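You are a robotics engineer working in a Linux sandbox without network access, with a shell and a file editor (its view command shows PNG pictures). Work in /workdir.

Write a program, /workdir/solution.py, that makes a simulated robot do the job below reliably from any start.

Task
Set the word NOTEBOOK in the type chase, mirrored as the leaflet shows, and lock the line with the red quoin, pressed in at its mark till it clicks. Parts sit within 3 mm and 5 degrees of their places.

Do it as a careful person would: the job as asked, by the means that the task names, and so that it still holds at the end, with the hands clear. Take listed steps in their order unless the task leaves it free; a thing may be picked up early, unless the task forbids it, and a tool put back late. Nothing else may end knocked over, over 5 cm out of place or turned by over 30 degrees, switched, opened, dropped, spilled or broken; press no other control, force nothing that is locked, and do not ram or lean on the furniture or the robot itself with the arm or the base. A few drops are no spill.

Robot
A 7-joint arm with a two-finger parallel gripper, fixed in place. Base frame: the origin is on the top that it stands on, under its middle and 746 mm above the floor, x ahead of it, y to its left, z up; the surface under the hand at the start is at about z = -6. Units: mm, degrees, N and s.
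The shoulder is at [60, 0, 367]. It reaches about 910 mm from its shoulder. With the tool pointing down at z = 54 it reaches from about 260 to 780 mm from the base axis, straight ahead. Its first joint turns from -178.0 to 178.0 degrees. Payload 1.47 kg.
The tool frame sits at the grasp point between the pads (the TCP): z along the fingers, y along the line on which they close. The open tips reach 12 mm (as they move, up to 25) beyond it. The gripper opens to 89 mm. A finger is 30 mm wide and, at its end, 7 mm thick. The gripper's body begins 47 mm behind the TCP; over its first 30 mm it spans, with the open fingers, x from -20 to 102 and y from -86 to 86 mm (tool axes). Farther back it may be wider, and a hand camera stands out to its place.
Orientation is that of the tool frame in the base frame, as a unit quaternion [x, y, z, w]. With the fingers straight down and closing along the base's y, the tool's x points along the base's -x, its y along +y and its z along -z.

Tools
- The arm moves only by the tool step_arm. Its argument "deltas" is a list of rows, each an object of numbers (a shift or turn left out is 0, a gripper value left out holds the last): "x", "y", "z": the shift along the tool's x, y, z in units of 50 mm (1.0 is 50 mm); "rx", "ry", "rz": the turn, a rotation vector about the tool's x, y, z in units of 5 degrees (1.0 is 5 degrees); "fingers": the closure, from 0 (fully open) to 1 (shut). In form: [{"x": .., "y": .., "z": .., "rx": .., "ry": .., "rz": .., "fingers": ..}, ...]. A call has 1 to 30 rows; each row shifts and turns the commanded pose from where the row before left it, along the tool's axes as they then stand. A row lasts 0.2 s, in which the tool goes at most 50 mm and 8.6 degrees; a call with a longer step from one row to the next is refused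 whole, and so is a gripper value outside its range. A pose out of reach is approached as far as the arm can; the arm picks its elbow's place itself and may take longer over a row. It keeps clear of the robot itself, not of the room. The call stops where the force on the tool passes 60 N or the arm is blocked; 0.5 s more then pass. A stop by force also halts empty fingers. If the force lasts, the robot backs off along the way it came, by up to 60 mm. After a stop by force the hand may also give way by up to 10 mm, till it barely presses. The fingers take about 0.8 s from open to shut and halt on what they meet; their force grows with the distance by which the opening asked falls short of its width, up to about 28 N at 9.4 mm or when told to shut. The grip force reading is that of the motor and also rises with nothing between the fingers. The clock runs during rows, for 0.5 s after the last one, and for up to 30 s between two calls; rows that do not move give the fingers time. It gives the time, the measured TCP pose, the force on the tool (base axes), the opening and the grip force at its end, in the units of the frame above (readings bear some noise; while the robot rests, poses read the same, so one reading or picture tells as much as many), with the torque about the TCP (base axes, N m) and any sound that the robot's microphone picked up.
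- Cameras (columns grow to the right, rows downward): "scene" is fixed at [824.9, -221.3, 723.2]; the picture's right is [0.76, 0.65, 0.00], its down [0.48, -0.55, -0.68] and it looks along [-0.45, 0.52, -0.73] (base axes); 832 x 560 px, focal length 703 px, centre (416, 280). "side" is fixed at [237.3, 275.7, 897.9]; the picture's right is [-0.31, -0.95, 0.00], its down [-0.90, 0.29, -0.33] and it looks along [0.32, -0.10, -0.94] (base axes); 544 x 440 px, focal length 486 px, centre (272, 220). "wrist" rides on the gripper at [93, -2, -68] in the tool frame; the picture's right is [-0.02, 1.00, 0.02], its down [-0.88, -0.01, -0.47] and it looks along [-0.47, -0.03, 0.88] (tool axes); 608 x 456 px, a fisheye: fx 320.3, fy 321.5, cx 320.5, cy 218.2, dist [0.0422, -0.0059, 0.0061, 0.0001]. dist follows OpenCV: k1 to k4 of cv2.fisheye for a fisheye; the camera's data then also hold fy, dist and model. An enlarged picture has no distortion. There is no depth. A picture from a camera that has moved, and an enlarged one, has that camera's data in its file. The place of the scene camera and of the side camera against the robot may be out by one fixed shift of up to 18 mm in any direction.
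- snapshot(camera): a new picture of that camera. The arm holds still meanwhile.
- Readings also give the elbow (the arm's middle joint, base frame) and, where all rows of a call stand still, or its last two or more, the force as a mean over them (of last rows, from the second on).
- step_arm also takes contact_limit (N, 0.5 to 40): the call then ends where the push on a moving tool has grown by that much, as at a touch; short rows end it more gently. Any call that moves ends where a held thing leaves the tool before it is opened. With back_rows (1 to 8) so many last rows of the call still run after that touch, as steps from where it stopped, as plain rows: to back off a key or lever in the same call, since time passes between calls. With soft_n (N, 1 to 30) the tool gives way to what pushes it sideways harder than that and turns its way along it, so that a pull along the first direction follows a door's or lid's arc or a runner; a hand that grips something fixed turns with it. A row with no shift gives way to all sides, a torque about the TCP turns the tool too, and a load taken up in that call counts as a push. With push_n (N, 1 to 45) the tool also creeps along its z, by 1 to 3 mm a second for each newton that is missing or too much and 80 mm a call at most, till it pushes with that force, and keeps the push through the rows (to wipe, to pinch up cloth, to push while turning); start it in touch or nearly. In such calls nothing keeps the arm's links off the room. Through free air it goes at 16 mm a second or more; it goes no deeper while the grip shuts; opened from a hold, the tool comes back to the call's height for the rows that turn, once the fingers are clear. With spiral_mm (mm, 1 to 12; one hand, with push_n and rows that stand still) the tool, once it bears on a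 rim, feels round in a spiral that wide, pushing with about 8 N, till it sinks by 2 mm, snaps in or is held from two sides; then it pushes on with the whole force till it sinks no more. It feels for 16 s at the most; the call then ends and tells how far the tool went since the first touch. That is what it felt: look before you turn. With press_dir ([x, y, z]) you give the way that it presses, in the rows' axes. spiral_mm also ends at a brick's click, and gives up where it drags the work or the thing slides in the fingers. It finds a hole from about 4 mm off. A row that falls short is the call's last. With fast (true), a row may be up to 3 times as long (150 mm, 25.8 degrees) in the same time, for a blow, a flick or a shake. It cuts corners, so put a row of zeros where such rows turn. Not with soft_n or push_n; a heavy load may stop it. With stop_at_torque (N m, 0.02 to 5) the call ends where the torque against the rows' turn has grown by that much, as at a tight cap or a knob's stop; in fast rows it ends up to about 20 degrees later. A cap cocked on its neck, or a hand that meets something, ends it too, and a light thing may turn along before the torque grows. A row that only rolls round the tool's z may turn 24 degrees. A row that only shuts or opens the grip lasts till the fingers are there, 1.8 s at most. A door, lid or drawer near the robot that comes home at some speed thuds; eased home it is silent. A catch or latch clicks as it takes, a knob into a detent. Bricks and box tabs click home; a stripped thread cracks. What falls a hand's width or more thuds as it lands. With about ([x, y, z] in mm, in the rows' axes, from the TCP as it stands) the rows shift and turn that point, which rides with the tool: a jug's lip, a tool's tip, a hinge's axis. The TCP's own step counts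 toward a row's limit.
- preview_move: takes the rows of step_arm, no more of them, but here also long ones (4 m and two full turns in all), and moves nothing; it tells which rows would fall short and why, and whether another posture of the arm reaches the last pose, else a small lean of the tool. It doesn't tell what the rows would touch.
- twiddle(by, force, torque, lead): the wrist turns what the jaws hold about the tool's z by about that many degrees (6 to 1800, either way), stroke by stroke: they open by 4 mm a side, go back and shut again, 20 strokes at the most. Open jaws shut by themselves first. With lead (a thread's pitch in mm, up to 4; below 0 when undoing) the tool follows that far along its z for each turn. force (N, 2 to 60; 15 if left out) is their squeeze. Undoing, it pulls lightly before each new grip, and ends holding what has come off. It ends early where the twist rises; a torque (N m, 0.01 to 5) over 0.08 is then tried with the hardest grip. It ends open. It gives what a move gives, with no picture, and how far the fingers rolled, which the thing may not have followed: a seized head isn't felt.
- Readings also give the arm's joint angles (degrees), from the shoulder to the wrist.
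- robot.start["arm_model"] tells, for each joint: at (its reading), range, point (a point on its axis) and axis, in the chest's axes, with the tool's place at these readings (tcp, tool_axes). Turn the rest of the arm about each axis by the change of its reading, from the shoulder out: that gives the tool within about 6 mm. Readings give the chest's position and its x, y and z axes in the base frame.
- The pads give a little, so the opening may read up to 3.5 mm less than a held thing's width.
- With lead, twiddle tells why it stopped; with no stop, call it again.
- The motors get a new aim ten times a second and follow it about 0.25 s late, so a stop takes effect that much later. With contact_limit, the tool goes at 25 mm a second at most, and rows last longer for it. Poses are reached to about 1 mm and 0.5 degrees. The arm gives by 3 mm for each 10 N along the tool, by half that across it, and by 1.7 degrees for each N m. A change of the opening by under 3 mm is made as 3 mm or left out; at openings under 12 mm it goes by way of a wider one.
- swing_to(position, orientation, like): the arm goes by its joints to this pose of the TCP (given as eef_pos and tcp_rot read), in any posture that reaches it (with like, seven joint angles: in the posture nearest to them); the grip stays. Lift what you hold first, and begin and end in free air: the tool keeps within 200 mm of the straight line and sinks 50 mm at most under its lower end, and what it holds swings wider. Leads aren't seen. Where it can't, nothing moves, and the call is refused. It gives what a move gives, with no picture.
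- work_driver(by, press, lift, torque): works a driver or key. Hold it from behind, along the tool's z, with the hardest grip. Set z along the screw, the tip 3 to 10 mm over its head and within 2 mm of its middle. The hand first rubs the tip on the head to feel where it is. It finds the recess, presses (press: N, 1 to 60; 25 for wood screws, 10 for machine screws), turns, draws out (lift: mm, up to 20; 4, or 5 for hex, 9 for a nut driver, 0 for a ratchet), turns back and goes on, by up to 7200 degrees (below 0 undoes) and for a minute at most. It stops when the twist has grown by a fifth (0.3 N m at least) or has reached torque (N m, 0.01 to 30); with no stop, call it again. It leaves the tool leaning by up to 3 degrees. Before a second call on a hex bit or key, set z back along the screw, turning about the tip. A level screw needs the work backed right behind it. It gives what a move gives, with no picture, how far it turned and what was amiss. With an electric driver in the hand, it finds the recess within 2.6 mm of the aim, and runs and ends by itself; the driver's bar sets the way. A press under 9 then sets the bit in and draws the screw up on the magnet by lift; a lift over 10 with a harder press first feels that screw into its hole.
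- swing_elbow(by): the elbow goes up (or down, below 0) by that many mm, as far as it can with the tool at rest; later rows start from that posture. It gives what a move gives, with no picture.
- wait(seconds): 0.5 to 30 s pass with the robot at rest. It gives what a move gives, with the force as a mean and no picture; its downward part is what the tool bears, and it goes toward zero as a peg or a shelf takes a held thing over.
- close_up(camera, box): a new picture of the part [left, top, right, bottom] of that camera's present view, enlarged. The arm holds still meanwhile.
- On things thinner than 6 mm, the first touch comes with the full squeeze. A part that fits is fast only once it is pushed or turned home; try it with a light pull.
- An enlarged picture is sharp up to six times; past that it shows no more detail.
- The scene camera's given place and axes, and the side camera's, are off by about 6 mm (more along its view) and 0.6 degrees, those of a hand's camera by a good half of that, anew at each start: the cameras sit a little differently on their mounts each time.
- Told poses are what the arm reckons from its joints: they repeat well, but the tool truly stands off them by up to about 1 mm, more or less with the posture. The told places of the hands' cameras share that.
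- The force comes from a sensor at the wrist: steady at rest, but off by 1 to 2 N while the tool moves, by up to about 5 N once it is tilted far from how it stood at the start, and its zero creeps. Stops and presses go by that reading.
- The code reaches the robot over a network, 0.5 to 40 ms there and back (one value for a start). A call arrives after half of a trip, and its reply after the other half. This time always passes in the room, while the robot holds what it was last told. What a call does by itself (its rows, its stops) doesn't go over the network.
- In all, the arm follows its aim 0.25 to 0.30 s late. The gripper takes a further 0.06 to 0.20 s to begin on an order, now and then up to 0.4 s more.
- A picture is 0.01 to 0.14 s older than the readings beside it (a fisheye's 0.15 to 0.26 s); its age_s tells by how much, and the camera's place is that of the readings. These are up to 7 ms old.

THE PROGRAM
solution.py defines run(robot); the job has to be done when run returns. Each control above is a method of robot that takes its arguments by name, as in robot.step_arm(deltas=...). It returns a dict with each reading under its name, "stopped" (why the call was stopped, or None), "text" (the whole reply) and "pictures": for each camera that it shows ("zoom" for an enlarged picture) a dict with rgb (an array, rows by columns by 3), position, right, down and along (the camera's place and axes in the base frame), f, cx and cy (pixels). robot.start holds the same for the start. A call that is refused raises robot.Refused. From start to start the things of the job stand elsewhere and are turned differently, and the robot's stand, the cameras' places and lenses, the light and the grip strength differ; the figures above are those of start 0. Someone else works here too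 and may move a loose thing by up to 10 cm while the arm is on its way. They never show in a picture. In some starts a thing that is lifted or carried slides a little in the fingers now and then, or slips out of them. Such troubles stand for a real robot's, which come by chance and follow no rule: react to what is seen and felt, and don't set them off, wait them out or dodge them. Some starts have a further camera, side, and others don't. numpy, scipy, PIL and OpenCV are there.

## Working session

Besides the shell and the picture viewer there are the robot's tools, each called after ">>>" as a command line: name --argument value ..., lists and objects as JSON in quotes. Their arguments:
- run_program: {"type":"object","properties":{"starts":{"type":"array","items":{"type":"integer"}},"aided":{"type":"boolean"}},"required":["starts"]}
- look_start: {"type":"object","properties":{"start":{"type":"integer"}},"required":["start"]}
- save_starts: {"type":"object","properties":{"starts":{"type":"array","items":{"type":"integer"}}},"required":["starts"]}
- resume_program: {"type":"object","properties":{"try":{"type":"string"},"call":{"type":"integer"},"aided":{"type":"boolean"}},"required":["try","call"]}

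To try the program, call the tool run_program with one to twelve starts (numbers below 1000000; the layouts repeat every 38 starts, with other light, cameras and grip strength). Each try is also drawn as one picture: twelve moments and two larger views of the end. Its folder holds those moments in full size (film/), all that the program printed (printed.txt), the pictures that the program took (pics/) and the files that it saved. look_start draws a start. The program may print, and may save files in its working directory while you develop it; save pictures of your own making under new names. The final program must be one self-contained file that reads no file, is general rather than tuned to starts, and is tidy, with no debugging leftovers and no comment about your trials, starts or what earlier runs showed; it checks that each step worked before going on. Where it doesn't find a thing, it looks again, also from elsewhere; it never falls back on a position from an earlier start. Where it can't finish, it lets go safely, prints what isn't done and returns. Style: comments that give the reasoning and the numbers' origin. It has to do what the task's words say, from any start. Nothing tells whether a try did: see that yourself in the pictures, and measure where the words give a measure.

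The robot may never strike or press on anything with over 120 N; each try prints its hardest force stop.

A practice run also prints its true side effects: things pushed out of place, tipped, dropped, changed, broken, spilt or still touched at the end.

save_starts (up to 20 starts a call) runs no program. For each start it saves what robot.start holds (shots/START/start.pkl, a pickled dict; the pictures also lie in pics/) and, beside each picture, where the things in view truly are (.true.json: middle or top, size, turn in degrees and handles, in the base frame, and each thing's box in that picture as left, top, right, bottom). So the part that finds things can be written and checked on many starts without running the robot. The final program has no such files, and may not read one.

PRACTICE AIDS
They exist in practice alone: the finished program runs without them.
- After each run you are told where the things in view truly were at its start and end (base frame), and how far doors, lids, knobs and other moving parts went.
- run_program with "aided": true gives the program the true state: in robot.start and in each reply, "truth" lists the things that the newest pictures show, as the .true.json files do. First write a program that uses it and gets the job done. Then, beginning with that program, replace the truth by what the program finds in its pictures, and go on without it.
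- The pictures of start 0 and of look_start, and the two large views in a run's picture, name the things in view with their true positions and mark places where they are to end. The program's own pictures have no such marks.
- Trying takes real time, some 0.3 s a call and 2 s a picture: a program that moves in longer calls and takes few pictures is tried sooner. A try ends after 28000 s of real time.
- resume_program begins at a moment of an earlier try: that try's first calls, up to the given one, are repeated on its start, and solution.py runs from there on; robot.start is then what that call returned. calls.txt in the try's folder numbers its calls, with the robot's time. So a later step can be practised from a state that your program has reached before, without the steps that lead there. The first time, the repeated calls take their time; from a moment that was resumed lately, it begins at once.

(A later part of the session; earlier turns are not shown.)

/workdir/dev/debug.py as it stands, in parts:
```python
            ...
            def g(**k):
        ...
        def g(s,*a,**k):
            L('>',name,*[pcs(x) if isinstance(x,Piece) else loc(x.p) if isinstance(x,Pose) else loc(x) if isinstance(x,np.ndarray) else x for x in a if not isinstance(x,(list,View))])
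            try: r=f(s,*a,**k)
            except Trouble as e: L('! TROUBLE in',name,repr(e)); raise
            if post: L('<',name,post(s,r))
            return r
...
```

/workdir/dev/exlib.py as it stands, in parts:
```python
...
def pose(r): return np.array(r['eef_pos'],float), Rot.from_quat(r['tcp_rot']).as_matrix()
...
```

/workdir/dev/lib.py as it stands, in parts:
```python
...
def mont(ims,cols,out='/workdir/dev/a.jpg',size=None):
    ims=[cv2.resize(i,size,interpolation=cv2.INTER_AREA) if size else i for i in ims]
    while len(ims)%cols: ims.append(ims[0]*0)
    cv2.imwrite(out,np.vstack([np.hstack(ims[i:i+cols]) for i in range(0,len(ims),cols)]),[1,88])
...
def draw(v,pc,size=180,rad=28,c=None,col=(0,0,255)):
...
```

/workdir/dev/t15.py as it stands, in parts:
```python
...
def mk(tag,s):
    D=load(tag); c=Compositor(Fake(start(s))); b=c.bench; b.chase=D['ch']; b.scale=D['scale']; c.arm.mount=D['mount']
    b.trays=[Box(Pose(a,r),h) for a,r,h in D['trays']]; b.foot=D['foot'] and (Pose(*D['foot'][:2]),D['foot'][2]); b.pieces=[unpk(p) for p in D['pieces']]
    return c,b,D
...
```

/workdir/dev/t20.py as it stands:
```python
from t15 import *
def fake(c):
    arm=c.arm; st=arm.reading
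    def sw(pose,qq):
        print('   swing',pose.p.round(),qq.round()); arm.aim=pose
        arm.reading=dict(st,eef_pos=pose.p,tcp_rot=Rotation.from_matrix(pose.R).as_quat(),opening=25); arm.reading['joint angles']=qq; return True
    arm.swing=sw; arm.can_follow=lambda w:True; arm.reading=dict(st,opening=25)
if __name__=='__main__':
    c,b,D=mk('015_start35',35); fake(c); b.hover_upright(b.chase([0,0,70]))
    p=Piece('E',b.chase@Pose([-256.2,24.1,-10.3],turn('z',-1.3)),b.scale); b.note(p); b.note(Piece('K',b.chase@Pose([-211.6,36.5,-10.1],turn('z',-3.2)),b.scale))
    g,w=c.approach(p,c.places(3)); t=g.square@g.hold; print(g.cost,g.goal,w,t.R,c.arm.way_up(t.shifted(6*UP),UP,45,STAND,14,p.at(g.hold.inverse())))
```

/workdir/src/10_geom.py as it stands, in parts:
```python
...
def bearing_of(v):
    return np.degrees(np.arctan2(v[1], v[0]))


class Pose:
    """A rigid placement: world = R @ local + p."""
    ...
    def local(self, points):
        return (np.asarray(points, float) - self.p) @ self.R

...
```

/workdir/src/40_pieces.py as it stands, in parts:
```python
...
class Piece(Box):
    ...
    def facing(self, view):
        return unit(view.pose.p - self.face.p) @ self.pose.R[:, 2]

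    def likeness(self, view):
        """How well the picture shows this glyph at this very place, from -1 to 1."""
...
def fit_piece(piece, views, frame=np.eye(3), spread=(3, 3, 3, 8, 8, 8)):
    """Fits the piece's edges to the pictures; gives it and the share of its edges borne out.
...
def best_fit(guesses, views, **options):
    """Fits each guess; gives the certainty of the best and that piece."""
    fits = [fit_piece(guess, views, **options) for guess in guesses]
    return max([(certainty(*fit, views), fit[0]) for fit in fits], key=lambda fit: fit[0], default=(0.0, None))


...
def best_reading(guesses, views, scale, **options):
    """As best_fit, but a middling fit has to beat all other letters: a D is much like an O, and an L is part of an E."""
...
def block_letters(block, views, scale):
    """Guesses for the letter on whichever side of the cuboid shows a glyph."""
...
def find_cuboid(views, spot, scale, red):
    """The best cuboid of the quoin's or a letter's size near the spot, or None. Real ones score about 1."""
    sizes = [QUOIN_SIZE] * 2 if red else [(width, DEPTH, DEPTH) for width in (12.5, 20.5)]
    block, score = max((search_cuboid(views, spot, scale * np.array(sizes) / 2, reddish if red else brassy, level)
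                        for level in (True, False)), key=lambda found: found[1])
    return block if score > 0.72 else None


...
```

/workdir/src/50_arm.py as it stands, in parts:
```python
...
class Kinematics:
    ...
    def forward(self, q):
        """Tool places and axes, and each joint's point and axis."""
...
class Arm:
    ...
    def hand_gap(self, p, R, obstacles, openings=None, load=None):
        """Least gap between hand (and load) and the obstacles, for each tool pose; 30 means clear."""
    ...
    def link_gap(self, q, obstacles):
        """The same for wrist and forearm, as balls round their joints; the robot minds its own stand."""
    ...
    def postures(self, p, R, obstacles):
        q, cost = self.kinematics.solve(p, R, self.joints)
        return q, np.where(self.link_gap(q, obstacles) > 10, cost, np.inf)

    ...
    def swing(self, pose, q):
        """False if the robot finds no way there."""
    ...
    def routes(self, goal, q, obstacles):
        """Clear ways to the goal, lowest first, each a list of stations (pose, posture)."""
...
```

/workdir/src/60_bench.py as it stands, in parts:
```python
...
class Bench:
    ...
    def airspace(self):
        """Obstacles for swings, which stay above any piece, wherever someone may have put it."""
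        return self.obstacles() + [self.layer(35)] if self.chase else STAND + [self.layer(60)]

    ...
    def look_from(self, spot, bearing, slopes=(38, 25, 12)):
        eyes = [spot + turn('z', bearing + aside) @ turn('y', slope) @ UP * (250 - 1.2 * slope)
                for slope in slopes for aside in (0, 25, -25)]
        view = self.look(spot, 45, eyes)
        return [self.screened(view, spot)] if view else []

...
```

View /workdir/dev/a.jpg

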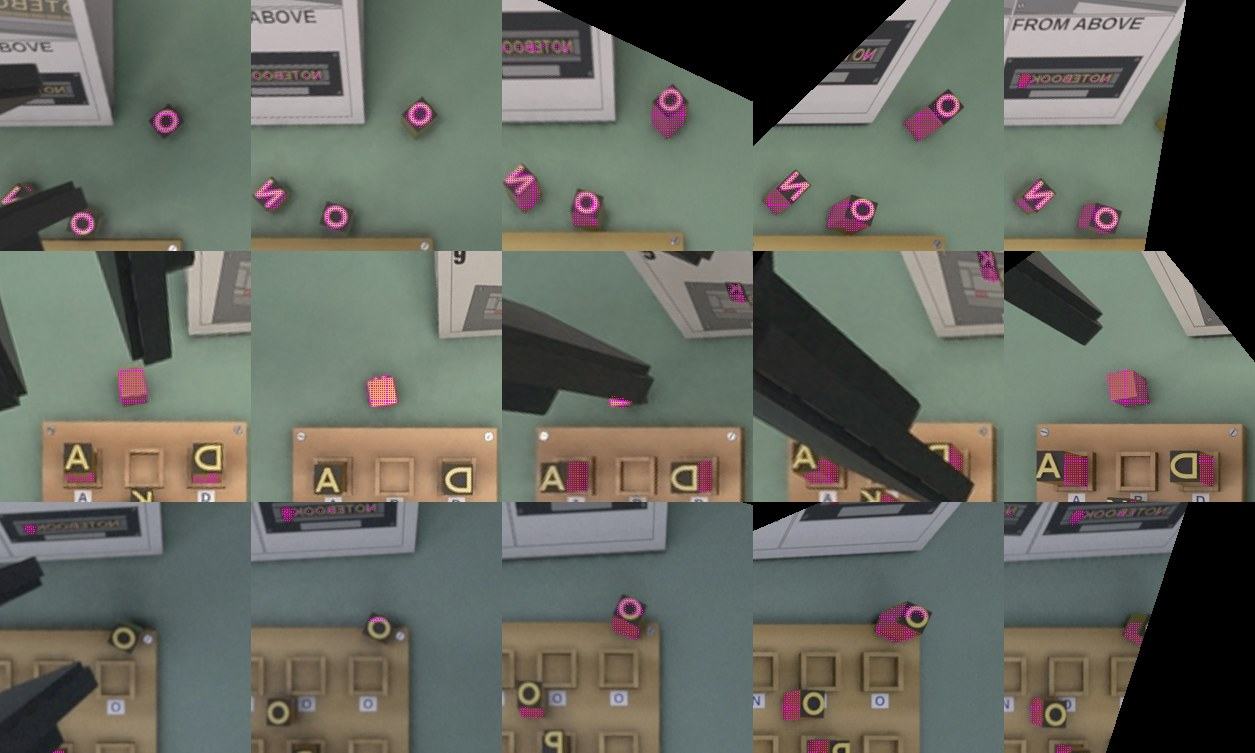

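```bash
cd /workdir/dev && sed -n '/inspect \[-222.3/,/< inspect/p' ../runs/022_start2028/log.txt | grep -v wait | cut -c1-170;  grep -B14 'inspect \[267.6' ../runs/022_start2029/log.txt | grep -v wait | cut -c1-170; grep -B6 'hand did not get clear' ../runs/022_start2022/log.txt | cut -c1-330 | head -8; grep -B6 'shut squarely' ../runs/022_start20{03,27}/log.txt -h | grep -v -e wait -e pic | cut -c1-150
```

```text
> inspect [-222.3  125.4  -17.8] False
  #70 swing t91 [-183.3   75.5  100.7] F[-0.7  0.1 -0.5] o20.0 g0.0    [-32.  10.   0. 141.   2.  40.  29.]
  #72 pic
  #73 swing t94 [-298.2  126.2   93. ] F[-0.3  0.  -0.2] o20.0 g0.0    [-10.   7.   1. 149. -10.  29. -13.]
  #75 pic
= fit 4 2 0.39 L at [-197.3  127.4   -5.7] yaw -171.2 tilt 4 TRUE b err [27.4 -1.3 18. ] tilt 90
  #76 swing t99 [-200.6   66.6  100.3] F[-0.3  0.1 -0.1] o20.0 g0.0    [ -26.    0.   -6.  160.  -35.   12. -133.]
  #78 pic
= fit 4 3 0.23 L at [-206.6  128.3  -19.5] yaw -169.7 tilt 0 TRUE b err [18.2 -0.3  4.3] tilt 90
= fit 6 3 0.73 B at [-224.9  127.4  -22.6] yaw 164.7 tilt 89 TRUE b err [-0.3 -0.3  0.3] tilt 90
= fit 15 3 0.74 E at [-225.   127.7  -22.1] yaw -72.6 tilt 88 TRUE b err [-0.4 -0.   0.8] tilt 90
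< inspect E at [-225.   127.8  -22.2] yaw 58.6 tilt 90
  #72 swing t93 [-241.3  123.6   83.8] F[ 0.2 -0.1  0. ] o19.4 g0.1    [ 19.  15.  -0. 138.  -7.  34. -18.]
  #74 pic
= fit 0 2 0.0 None 
  #75 swing t98 [-162.6   67.2   90.5] F[ 0.2  0.2 -0.6] o19.4 g0.1    [  -1.    9.    4.  149.  -39.   16. -125.]
  #77 pic
= fit 0 3 0.0 None 
= fit 0 3 0.0 None 
  #78 swing t103 [-166.6  148.6   92.8] F[ 0.8  0.1 -1.2] o19.4 g0.1    [ 28.  27.  -2. 122. -50.  54.  15.]
  #80 pic
= fit 6 4 0.96 B at [-176.3  117.5  -21.3] yaw 167.4 tilt 90 TRUE b err [-0.3 -0.1 -0.1] tilt 90
< inspect B at [-176.3  117.5  -21.3] yaw 167.4 tilt 90
> inspect [267.6  96.9 -12.9] False
= again 652 1.0 K at [ -16.7 -180.4   37.9] yaw 31.7 tilt 9 d [-0.1 -0.1 -0.2] TRUE k err [ 0.9 -0.3  1.1] tilt 10
= load [-4.  -0.  26.4] shift [0.  0.  0.3] turn 0.7
  #653 step_ t824 [   0.2 -169.9   35.2] F[0.3 1.4 0.8] o0.0 g22.7  stopped in row 2: the held thing left the tool; the commanded pose is now the measured one  
! TROUBLE in put_down Trouble('K slipped out of the fingers')
> let_go
  #654 step_ t824 [  -1.  -170.1   45.3] F[0.1 1.5 0.7] o0.0 g22.0  stopped in row 2: the held thing left the tool; the commanded pose is now the measured one  
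! TROUBLE in let_go Trouble('the hand did not get clear')
= again 245 1.0 None at [ 181.7 -188.1  -19. ] yaw 4.1 tilt 180 d [-0.4  0.4  0.5] TRUE n err [-0.7  1.1 -0.6] tilt 180
  #246 step_ t311 [ 180.3 -175.2   41. ] F[-0.5  0.7  0.1] o27.3 g0.2    
  #247 step_ t313 [ 180.6 -175.6    3. ] F[-0.4  0.6  0. ] o27.3 g0.0 {'contact_limit': 6}   
  #248 step_ t315 [ 180.5 -175.6    2.9] F[-0.4  0.6  0.1] o0.0 g21.4    
  #249 step_ t316 [ 180.5 -175.6    2.9] F[-0.5  0.7  0. ] o26.9 g0.0    
--
= again 190 0.99 T at [244.6 138.2 -22.5] yaw 109.0 tilt 0 d [ 0.2  0.2 -0.1] TRUE t err [ 0.1 -0.2  0.9] tilt 0
  #191 step_ t265 [248. 128.  43.] F[0.5 0.4 0. ] o33.1 g0.1    
  #192 step_ t267 [248.4 128.1   4.6] F[0.9 0.2 0.1] o33.1 g0.1 {'contact_limit': 6}   
  #193 step_ t269 [248.4 128.1   4.5] F[0.9 0.2 0.2] o0.0 g18.4    
  #194 step_ t270 [248.4 128.2   4.5] F[0.8 0.2 0.2] o32.9 g0.0    
```

```bash
cd /workdir/dev && cat > t40.py <<'E'
from t20 import *
c,b,D=mk('022_start2028',2028); vs=[pic(D,n) for n in (72,75,78)]; spot=b.chase([-222.3,125.4,-17.8])
blk=find_cuboid(vs,spot,b.scale,False); s,p=best_fit(block_letters(blk,vs,b.scale),vs); s2,q=best_reading([p],vs,b.scale)
for x,t in ((p,s),(q,s2)): print(x.kind,round(t,2),[(round(x.facing(v),2),round(x.likeness(v),2)) for v in vs],fit_piece(x,vs)[1])
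mont([draw(v,x,220,22,p.pose.p) for x in (p,q) for v in vs],6)
c,b,D=mk('022_start2029',2029); fake(c); a=c.arm; b.pieces=[]
q=np.array([28,27,-2,122,-50,54,15.]); P,R=a.kinematics.forward(q[None])[:2]; a.swing(Pose(P[0],R[0]),q)
spot=b.chase([267.6,96.9,-12.9]); a.close_up=lambda *x:None
t0=a.travel
def tr(g,o):
    r=t0(g,o); print(b.chase.local(g.p).round(),a.postures(g.p[None],g.R[None],o)[0].round(),r)
    if not hasattr(tr,'g'): tr.g=g; raise SystemExit
a.travel=tr
try: b.look_from(spot,bearing_of(spot)-70)
except SystemExit: pass
o=b.airspace(); qq=a.postures(tr.g.p[None],tr.g.R[None],o)[0][0]
w=a.way_is_clear
def wc(chain,o):
    share=np.linspace(0,1,30)[:,None]; Q=np.vstack([x+(y-x)*share for x,y in zip(chain,chain[1:])]); p,R=a.kinematics.forward(Q)[:2]
    h=np.array([a.hand_gap(p,R,[x]) for x in o]); l=a.link_gap(Q,o); r=w(chain,o)
    print(len(chain),round(p[:,2].max()),'hand',round(h.min()),h.min(1).argmin(),h.min(0).argmin(),'link',round(l.min()),l.argmin(),r); return r
a.way_is_clear=wc; list(a.routes(tr.g,qq,o))
E
python t40.py | awk 'NR<5 || NR%2==0'
```

```text
B 0.72 [(np.float64(-0.19), 0.13), (np.float64(0.46), 0.82), (np.float64(-0.53), 0.06)] 0.622895622895623
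E 0.72 [(np.float64(-0.2), -0.55), (np.float64(0.46), 0.87), (np.float64(-0.54), 0.01)] 0.5684210526315789
   swing [512.  86. 124.] [ 28.  27.  -2. 122. -50.  54.  15.]
[283.  -7.  61.] [[-31.  74.   0.  42.  21.  58. -21.]] False
3 124 hand -48 7 7 link 23 7 False
3 124 hand -63 7 34 link 6 35 False
3 124 hand -59 7 4 link 11 5 False
4 124 hand -59 7 34 link 12 35 False
6 124 hand -45 7 39 link 27 40 False
3 160 hand -44 7 6 link 28 6 False
3 160 hand -45 7 35 link 24 36 False
3 160 hand -47 7 4 link 26 4 False
4 160 hand -30 7 33 link 45 34 False
6 160 hand -27 7 37 link 49 39 False
3 230 hand -40 7 5 link 33 5 False
3 230 hand -12 7 37 link 44 36 False
3 230 hand -32 7 4 link 40 3 False
4 230 hand 17 7 15 link 53 0 False
6 230 hand 13 7 35 link 53 0 False
3 320 hand -24 7 4 link 49 2 False
3 320 hand 12 7 10 link 44 36 False
3 320 hand -24 7 3 link 50 1 False
4 320 hand 12 7 10 link 53 0 False
6 320 hand 12 7 10 link 53 0 False
```

View /workdir/dev/a.jpg

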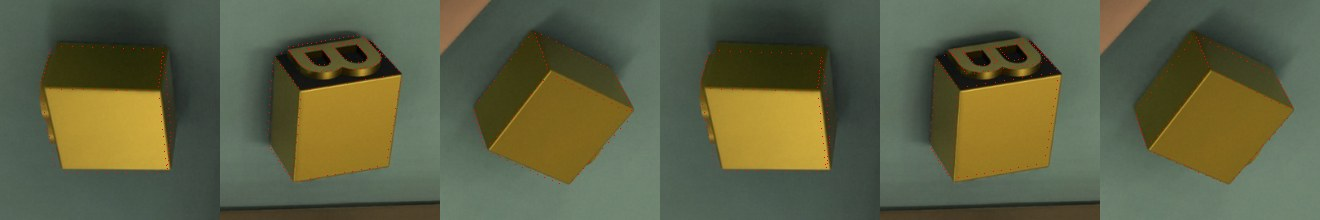

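```bash
cd /workdir && wc -l src/*.py && cat src/00_head.py src/10_geom.py src/20_view.py src/30_chase.py
```

```text
   14 src/00_head.py
  111 src/10_geom.py
  130 src/20_view.py
  130 src/30_chase.py
  365 src/40_pieces.py
  117 src/45_survey.py
  342 src/50_arm.py
  252 src/60_bench.py
  157 src/70_grasp.py
  326 src/80_job.py
 1944 total
"""Sets NOTEBOOK, mirrored, in the type chase and locks the line with the red quoin."""
import contextlib
import copy
import dataclasses
import functools
import itertools
import re

import cv2
import numpy as np
from scipy.spatial import cKDTree
from scipy.spatial.transform import Rotation


# ------------------------------------------------------------------ geometry

UP = np.array([0.0, 0.0, 1.0])
BOTH = np.array([-1.0, 1.0])


def turn(axis, degrees):
    """Rotation matrix (or a stack of them) about the axis 'x', 'y' or 'z'."""
    return Rotation.from_rotvec(np.multiply.outer(degrees, np.eye(3)['xyz'.index(axis)]), degrees=True).as_matrix()


def spin(vector):
    """Rotation matrix of a rotation vector in degrees."""
    return Rotation.from_rotvec(vector, degrees=True).as_matrix()


def spin_of(matrix):
    return Rotation.from_matrix(matrix).as_rotvec(degrees=True)


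def norm(v):
    return np.linalg.norm(v, axis=-1)


def unit(v):
    return np.asarray(v) / (norm(v)[..., None] + 1e-12)


def bearing_of(v):
    return np.degrees(np.arctan2(v[1], v[0]))


class Pose:
    """A rigid placement: world = R @ local + p."""

    def __init__(self, p=(0, 0, 0), R=None):
        self.p = np.array(p, float)
        self.R = np.eye(3) if R is None else np.array(R, float)

    def __matmul__(self, other):
        return Pose(self.R @ other.p + self.p, self.R @ other.R)

    def __call__(self, points):
        return np.asarray(points, float) @ self.R.T + self.p

    def local(self, points):
        return (np.asarray(points, float) - self.p) @ self.R

    def inverse(self):
        return Pose(-self.p @ self.R, self.R.T)

    def shifted(self, by):
        return Pose(self.p + by, self.R)

    def nudged(self, x):
        """Shifted by x[:3] and turned by x[3:6], both in its own axes."""
        return self @ Pose(x[:3], spin(x[3:6]))

    def angle_to(self, other):
        return norm(spin_of(self.R.T @ other.R))

    @property
    def yaw(self):
        return bearing_of(self.R[:, 0])


def outline(x0, x1, y0, y1, z, pitch):
    """Points along a level rectangle, corners left out, and its anticlockwise direction at each."""
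    corners = np.array([[x0, y0, z], [x1, y0, z], [x1, y1, z], [x0, y1, z]], float)
    points, along = [], []
    for a, b in zip(corners, np.roll(corners, -1, 0)):
        n = max(4, int(norm(b - a) / pitch))
        points.append(a + np.outer(np.arange(1, n + 1) / (n + 1), b - a))
        along.append(np.tile(unit(b - a), (n, 1)))
    return np.vstack(points), np.vstack(along)


class Box:
    """A cuboid, by the pose of its middle and its half sizes."""

    def __init__(self, pose, half):
        self.pose, self.half = pose, np.array(half, float)

    @classmethod
    def spanning(cls, frame, x, y, z):
        low, high = np.transpose([x, y, z])
        return cls(frame @ Pose((low + high) / 2), (high - low) / 2)

    def distance(self, points):
        d = abs(self.pose.local(points)) - self.half
        return norm(np.maximum(d, 0)) + np.minimum(d.max(-1), 0)

    def hides(self, eye, points, margin=0):
        """Which points it covers, grown by margin, for someone looking from eye."""
        start = self.pose.local(points)
        way = self.pose.local(eye) - start
        share = (np.multiply.outer(BOTH, self.half + margin)[:, None] - start) / np.where(way == 0, 1e-9, way)
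        return np.maximum(share.min(0).max(-1), 0) < np.minimum(share.max(0).min(-1), 1)

    def gap(self, p, R, middles, halves):
        """For each frame (p, R): the least gap to the cuboids fixed in it, by separating axes."""
        mine = self.pose.R.T @ R
        theirs = np.broadcast_to(np.eye(3), mine.shape)
        crossed = np.cross(mine[:, :, None], theirs[:, None]).reshape(-1, 9, 3)
        axes = unit(np.concatenate([mine, theirs, crossed + 1e-6], 1))
        middle = (self.pose.p - p)[:, :, None]
        apart = abs(axes @ (R.transpose(0, 2, 1) @ middle) - axes @ middles.T)
        own = abs(axes @ mine.transpose(0, 2, 1)) @ self.half
        return (apart - own[..., None] - abs(axes) @ halves.T).max(1).min(1)


# ------------------------------------------------------------------ pictures

class View:
    """A picture with its camera; mount corrects the told place of the camera, in its own axes."""

    def __init__(self, picture, mount=np.zeros(6)):
        self.rgb = np.asarray(picture['rgb'], np.float32)
        axes = np.column_stack([picture[k] for k in ('right', 'down', 'along')])
        self.told = Pose(picture['position'], Rotation.from_matrix(axes).as_matrix())
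        self.pose = self.told.nudged(mount)
        self.f = np.array([picture['f'], picture.get('fy', picture['f'])])
        self.centre = np.array([picture['cx'], picture['cy']]) - 0.5
        self.dist = picture['dist'] if picture.get('model') == 'fisheye' else None
        self.size = np.array(self.rgb.shape[1::-1])
        self.screens = []       # Boxes known to be in the picture, which hide what is behind them

    def grain(self):
        """The typical step of colour that find_edges meets on a plain surface."""
        return np.median(norm(np.diff(evened(cv2.blur(self.rgb, (2, 7))[::7, ::3]), axis=1)))

    def project(self, points, camera=None):
        c = (camera or self.pose).local(points)
        if self.dist is None:
            return c[..., :2] / np.maximum(c[..., 2:], 1.0) * self.f + self.centre
        t = np.arctan2(norm(c[..., :2]), c[..., 2])
        t = t * (1 + sum(k * t ** (2 * i + 2) for i, k in enumerate(self.dist)))
        return unit(c[..., :2]) * t[..., None] * self.f + self.centre

    def rays(self, pixels):
        """Directions of sight, for pictures without distortion."""
        xy = (np.asarray(pixels, float) - self.centre) / self.f
        return unit(np.concatenate([xy, np.ones_like(xy[..., :1])], -1)) @ self.pose.R.T

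    def at_height(self, pixels, z):
        d = self.rays(pixels)
        return self.pose.p + d * (z - self.pose.p[2]) / np.minimum(d[..., 2:], -1e-3)

    def holds(self, pixels, margin=0):
        return ((pixels >= margin) & (pixels <= self.size - 1 - margin)).all(-1)

    def hidden(self, points):
        return np.any([~self.holds(self.project(points))] + [box.hides(self.pose.p, points, 0.3) for box in self.screens], 0)

    def px_per_mm(self, point):
        return self.f[0] / max(self.pose.local(point)[2], 1.0)

    def flat(self, plane, half_x, half_y, step):
        """The picture laid on a pose's xy plane (columns along x, rows along y), and where it reaches."""
        x, y = np.meshgrid(ticks(half_x, step), ticks(half_y, step))
        pixels = self.project(plane(np.dstack([x, y, 0 * x])))
        blur = 0.35 * step * self.f[0] / norm(plane.p - self.pose.p)
        low = np.clip(pixels.min((0, 1)) - 10, 0, self.size - 2).astype(int)
        high = np.clip(pixels.max((0, 1)) + 10, low + 2, self.size).astype(int)
        part = self.rgb[low[1]:high[1], low[0]:high[0]]
        return sample(cv2.GaussianBlur(part, (0, 0), max(blur, 0.2)), pixels - low), self.holds(pixels)


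def ticks(half, step):
    n = int(round(half / step))
    return np.arange(-n, n + 1) * step


def sample(image, pixels):
    """Bilinear look-up at a rows x columns x 2 array of pixel places."""
    return cv2.remap(image, pixels.astype(np.float32), None, cv2.INTER_LINEAR, borderMode=cv2.BORDER_REPLICATE)


# Colour cues are ratios or logarithms, so that the light's strength drops out; the added
# constants keep the grain of dark pixels from counting.
def lightness(rgb):
    return np.log(rgb.mean(-1) + 15)


def redness(rgb):
    return (rgb[..., 0] - rgb[..., 1]) / (rgb[..., 0] + rgb[..., 1] + 20)


def warmth(rgb):
    return (rgb[..., 0] - rgb[..., 2]) / (rgb[..., 0] + rgb[..., 2] + 20)


def evened(rgb):
    """Colours on a scale on which the grain is the same in light and shade."""
    return np.sqrt(rgb + 8) / 5


def find_edges(view, points, along, reach, cue=None):
    """Seeks the picture's edge within reach (mm) across each model point.

    With a cue, the edge has to fall in it toward the outside of an anticlockwise outline;
    without, any change of colour will do. Gives pixel places, normals and the steps' sizes.
    """
    pixels = view.project(points)
    tangent = unit(view.project(points + 0.5 * along) - pixels)
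    normal = tangent[:, ::-1] * [-1, 1]
    span = max(3, int(reach * view.px_per_mm(points.mean(0))))
    offsets = np.arange(-span - 2, span + 3)
    line = pixels[:, None] + offsets[:, None] * normal[:, None]
    colours = np.mean([sample(view.rgb, line + k * tangent[:, None]) for k in (-3, -1.5, 0, 1.5, 3)], 0)
    profile = evened(colours) if cue is None else cue(colours)[..., None]
    step = (profile[:, :-4] + profile[:, 1:-3] - profile[:, 3:-1] - profile[:, 4:]) / 2
    step = norm(step) if cue is None else step[..., 0]
    peak = (step[:, 1:-1] >= step[:, :-2]) & (step[:, 1:-1] >= step[:, 2:])
    merit = np.sqrt(np.maximum(step[:, 1:-1], 0)) * peak * (1 - 0.5 * (offsets[3:-3] / span) ** 2)
    best, row = merit.argmax(1) + 1, np.arange(len(points))
    a, b, c = step[row, best - 1], step[row, best], step[row, best + 1]
    shift = offsets[best + 2] + np.clip(0.5 * (c - a) / np.maximum(2 * b - a - c, 1e-6), -1, 1)
    found = pixels + shift[:, None] * normal
    return found, normal, b * (merit.max(1) > 0) * view.holds(found, 4) * view.holds(pixels, 4)


def misfit(view, points, found, normal, size, least, camera=None):
    """How far (mm) the points lie off those of the edges found for them whose size is over least."""
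    return ((view.project(points, camera) - found) * normal).sum(1)[size > least] / view.px_per_mm(points.mean(0))


def robust_step(residuals, x, prior, spread, soft):
    """Gauss-Newton with Cauchy weights of width soft; prior +- spread holds the unknowns."""
    r0 = residuals(x)
    h = 1e-2 * np.minimum(spread, 1.0)
    J = np.column_stack([(residuals(x + d) - r0) / hi for d, hi in zip(np.diag(h), h)])
    dx = np.zeros_like(x)
    for _ in range(6):
        w = 1 / (soft ** 2 + (r0 + J @ dx) ** 2)
        dx = -np.linalg.solve((J.T * w) @ J + np.diag(spread ** -2.0),
                              (J.T * w) @ r0 + (x - prior) / spread ** 2)
    return x + dx


# ------------------------------------------------------------------ the chase

# The chase's frame: origin in the middle of the rails' top, x toward the end where the line
# begins, y away from the label. Lengths are measured in calibrated close-ups and given for the
# size at which the type is 60 pt (21.2 mm); chase, type and quoin share one scale factor.
FRAME = (88.5, 20.0)                    # half length and half width over the rails
CHANNEL = (76.5, 11.0)                  # the same between the walls
CHANNEL_DEPTH = 11.0
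PLATE = (110.0, 45.0)
PLATE_DEPTH, TABLE_DEPTH = 22.4, 32.6   # under the rails' top
LABEL = (-50.0, 50.0, -40.0, -26.0, -22.15)
MARK = (-75.5, -61.5, -18.95, -13.95, 0.35)


def spot_chase(view, around, half):
    """Best match (score, pose) of a dark plate with a pale label between two wooden trays."""
    step, radius = 4.0, 190
    rgb, seen = view.flat(Pose([*around[:2], 5.0]), half + radius, half + radius, step)
    layers = [np.where(seen, c, np.median(c)).astype(np.float32) for c in (lightness(rgb), warmth(rgb))]
    X, Y = np.meshgrid(ticks(radius, step), ticks(radius, step))
    n = len(X) // 2
    best = (-1.0, None)
    for yaw in range(0, 360, 6):
        x, y, _ = np.moveaxis(np.dstack([X, Y, 0 * X]) @ turn('z', yaw), -1, 0)
        plate = (abs(x) < PLATE[0]) & (abs(y) < PLATE[1])
        rails = (abs(x) < FRAME[0] + 6) & (abs(y) < FRAME[1] + 4)       # they mirror the room: any shade
        label = (abs(x) < LABEL[1]) & (y > LABEL[2]) & (y < LABEL[3])
        trays = (abs(x) > 135) & (abs(y) < 60)
        score = (correlate(layers[0], 1.5 * label - plate, (abs(x) < 135) & (abs(y) < 75) & ~rails) * 0.7
                 + correlate(layers[1], 1.0 * trays, (abs(x) < 175) & (abs(y) < 75)) * 0.3)
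        _, top, _, (col, row) = cv2.minMaxLoc(score * seen[n:-n, n:-n])
        if top > best[0]:
            grid = ticks(half + radius, step)[n:]
            best = (top, Pose([around[0] + grid[col], around[1] + grid[row], 5.0 + PLATE_DEPTH], turn('z', yaw)))
    return best


def correlate(image, pattern, window, floor=0.03):
    """Normalised correlation inside a window; contrast under floor counts as none."""
    window = (window / window.sum()).astype(np.float32)
    pattern = pattern - (pattern * window).sum()
    pattern = (pattern * window / np.sqrt((pattern ** 2 * window).sum())).astype(np.float32)
    image = image - image.mean()
    mean, square = (cv2.matchTemplate(i, window, cv2.TM_CCORR) for i in (image, image ** 2))
    return cv2.matchTemplate(image, pattern, cv2.TM_CCORR) / np.sqrt(np.maximum(square - mean ** 2, 0) + floor ** 2)


def chase_outlines():
    """The chase's sharpest outlines, each with the cue that is higher inside it."""
    def bright(rgb):
        return rgb.mean(-1) / 100

    def red(rgb):
        return (rgb[..., 0] - rgb[..., 1]) / 100

    return [(*outline(-FRAME[0], FRAME[0], -FRAME[1], FRAME[1], 0, 5), bright),
            (*outline(*LABEL, 4), bright), (*outline(*MARK, 2), red)]


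def snap_chase(view, chase):
    """Pulls a rough pose onto the outlines in one picture, by a search over shift, turn and size."""
    parts = chase_outlines()
    cues = [cv2.GaussianBlur(cue(view.rgb), (0, 0), 1.0) for _, _, cue in parts]
    shifts = np.array(list(itertools.product(ticks(15, 1.5), ticks(15, 1.5), [0]))) @ chase.R.T
    best = (-np.inf, None, None)
    for yaw, scale in itertools.product(ticks(5, 1), 1 + ticks(0.12, 0.02)):
        pose = chase.nudged([0, 0, 0, 0, 0, yaw])
        score = 0
        for (points, along, _), cue in zip(parts, cues):
            inner, outer = (sample(cue, view.project(pose(points * scale + side * np.cross(along, UP)) + shifts[:, None]))
                            for side in (-1.5, 1.5))
            score = score + np.clip(inner - outer, -0.5, 0.5).mean(1)
        if score.max() > best[0]:
            best = (score.max(), pose.shifted(shifts[score.argmax()]), scale)
    return best[1:]


def finger_outline(opening):
    """The fingertips' ends and backs as the wrist camera sees them, in the tool's frame, with their directions."""
    ends = [(15, side * (opening / 2 + y), 23.6) for side in BOTH for y in np.linspace(3, 6, 10)]
    backs = [(15, side * (opening / 2 + 6.8), z) for side in BOTH for z in np.linspace(10, 20, 10)]
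    return np.array(ends + backs), np.repeat([[0.0, 1.0, 0.0], UP], 20, 0)


def fit_chase(views, rough, fingers=None):
    """Chase pose, its scale and the wrist camera's mount error, from views at differing wrist turns.

    Also gives the share of the outlines that the pictures bear out within 0.4 mm. With fingers
    (a view of them, the tool's pose, the opening), the height of rough counts as felt by touch.
    """
    parts = chase_outlines()
    model = np.vstack([points for points, _, _ in parts])

    def edges(view, pose, scale, reach):
        found = [find_edges(view, pose(points * scale), along @ pose.R.T, reach, cue) for points, along, cue in parts]
        return [np.concatenate(column) for column in zip(*found)]

    def placed(x):
        return rough.nudged([*x[6:9], 0, 0, x[9]]), 1 + x[10]

    def camera(i, x):
        return views[i].told.nudged(x[:6] + x[11 + 6 * i:17 + 6 * i])

    def residuals(x):
        pose, scale = placed(x)
        misses = [misfit(view, pose(model * scale), *edge, 0.06, camera(i, x)) for i, (view, edge) in enumerate(zip(views, found))]
        if tips:
            misses.append(misfit(fingers[0], *tips, 0.06, fingers[0].told.nudged(x[:6])))
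        return np.concatenate(misses)

    # Unknowns: mount (told to be off by about 3 mm and 0.3 degrees), chase x, y, z, yaw and
    # scale, and for each view the little by which the arm stands off its told pose.
    spread = np.r_[3, 3, 3, 0.3, 0.3, 0.3, 30, 30, 0.1 if fingers else 6, 10, 0.06, np.tile([0.2] * 3 + [0.04] * 3, len(views))]
    x, tips = np.zeros(len(spread)), None
    found = [edges(view, *snap_chase(view, rough), 2.5) for view in views]
    for reach in (None, 2.5, 1.5, 1.0, 1.0):
        if reach:
            found = [edges(view, *placed(x), reach) for view in views]
        if reach and fingers:
            view, tool, opening = fingers
            points, along = finger_outline(opening)
            view.pose = view.told.nudged(x[:6])
            tips = (tool(points), *find_edges(view, tool(points), along @ tool.R.T, reach))
        for _ in range(2):
            x = robust_step(residuals, x, 0 * x, spread, 0.4 * (reach or 4))
        for i, view in enumerate(views):
            view.pose = camera(i, x)
    return *placed(x), x[:6], (abs(residuals(x)) < 0.4).sum() / (len(model) * len(views))
```

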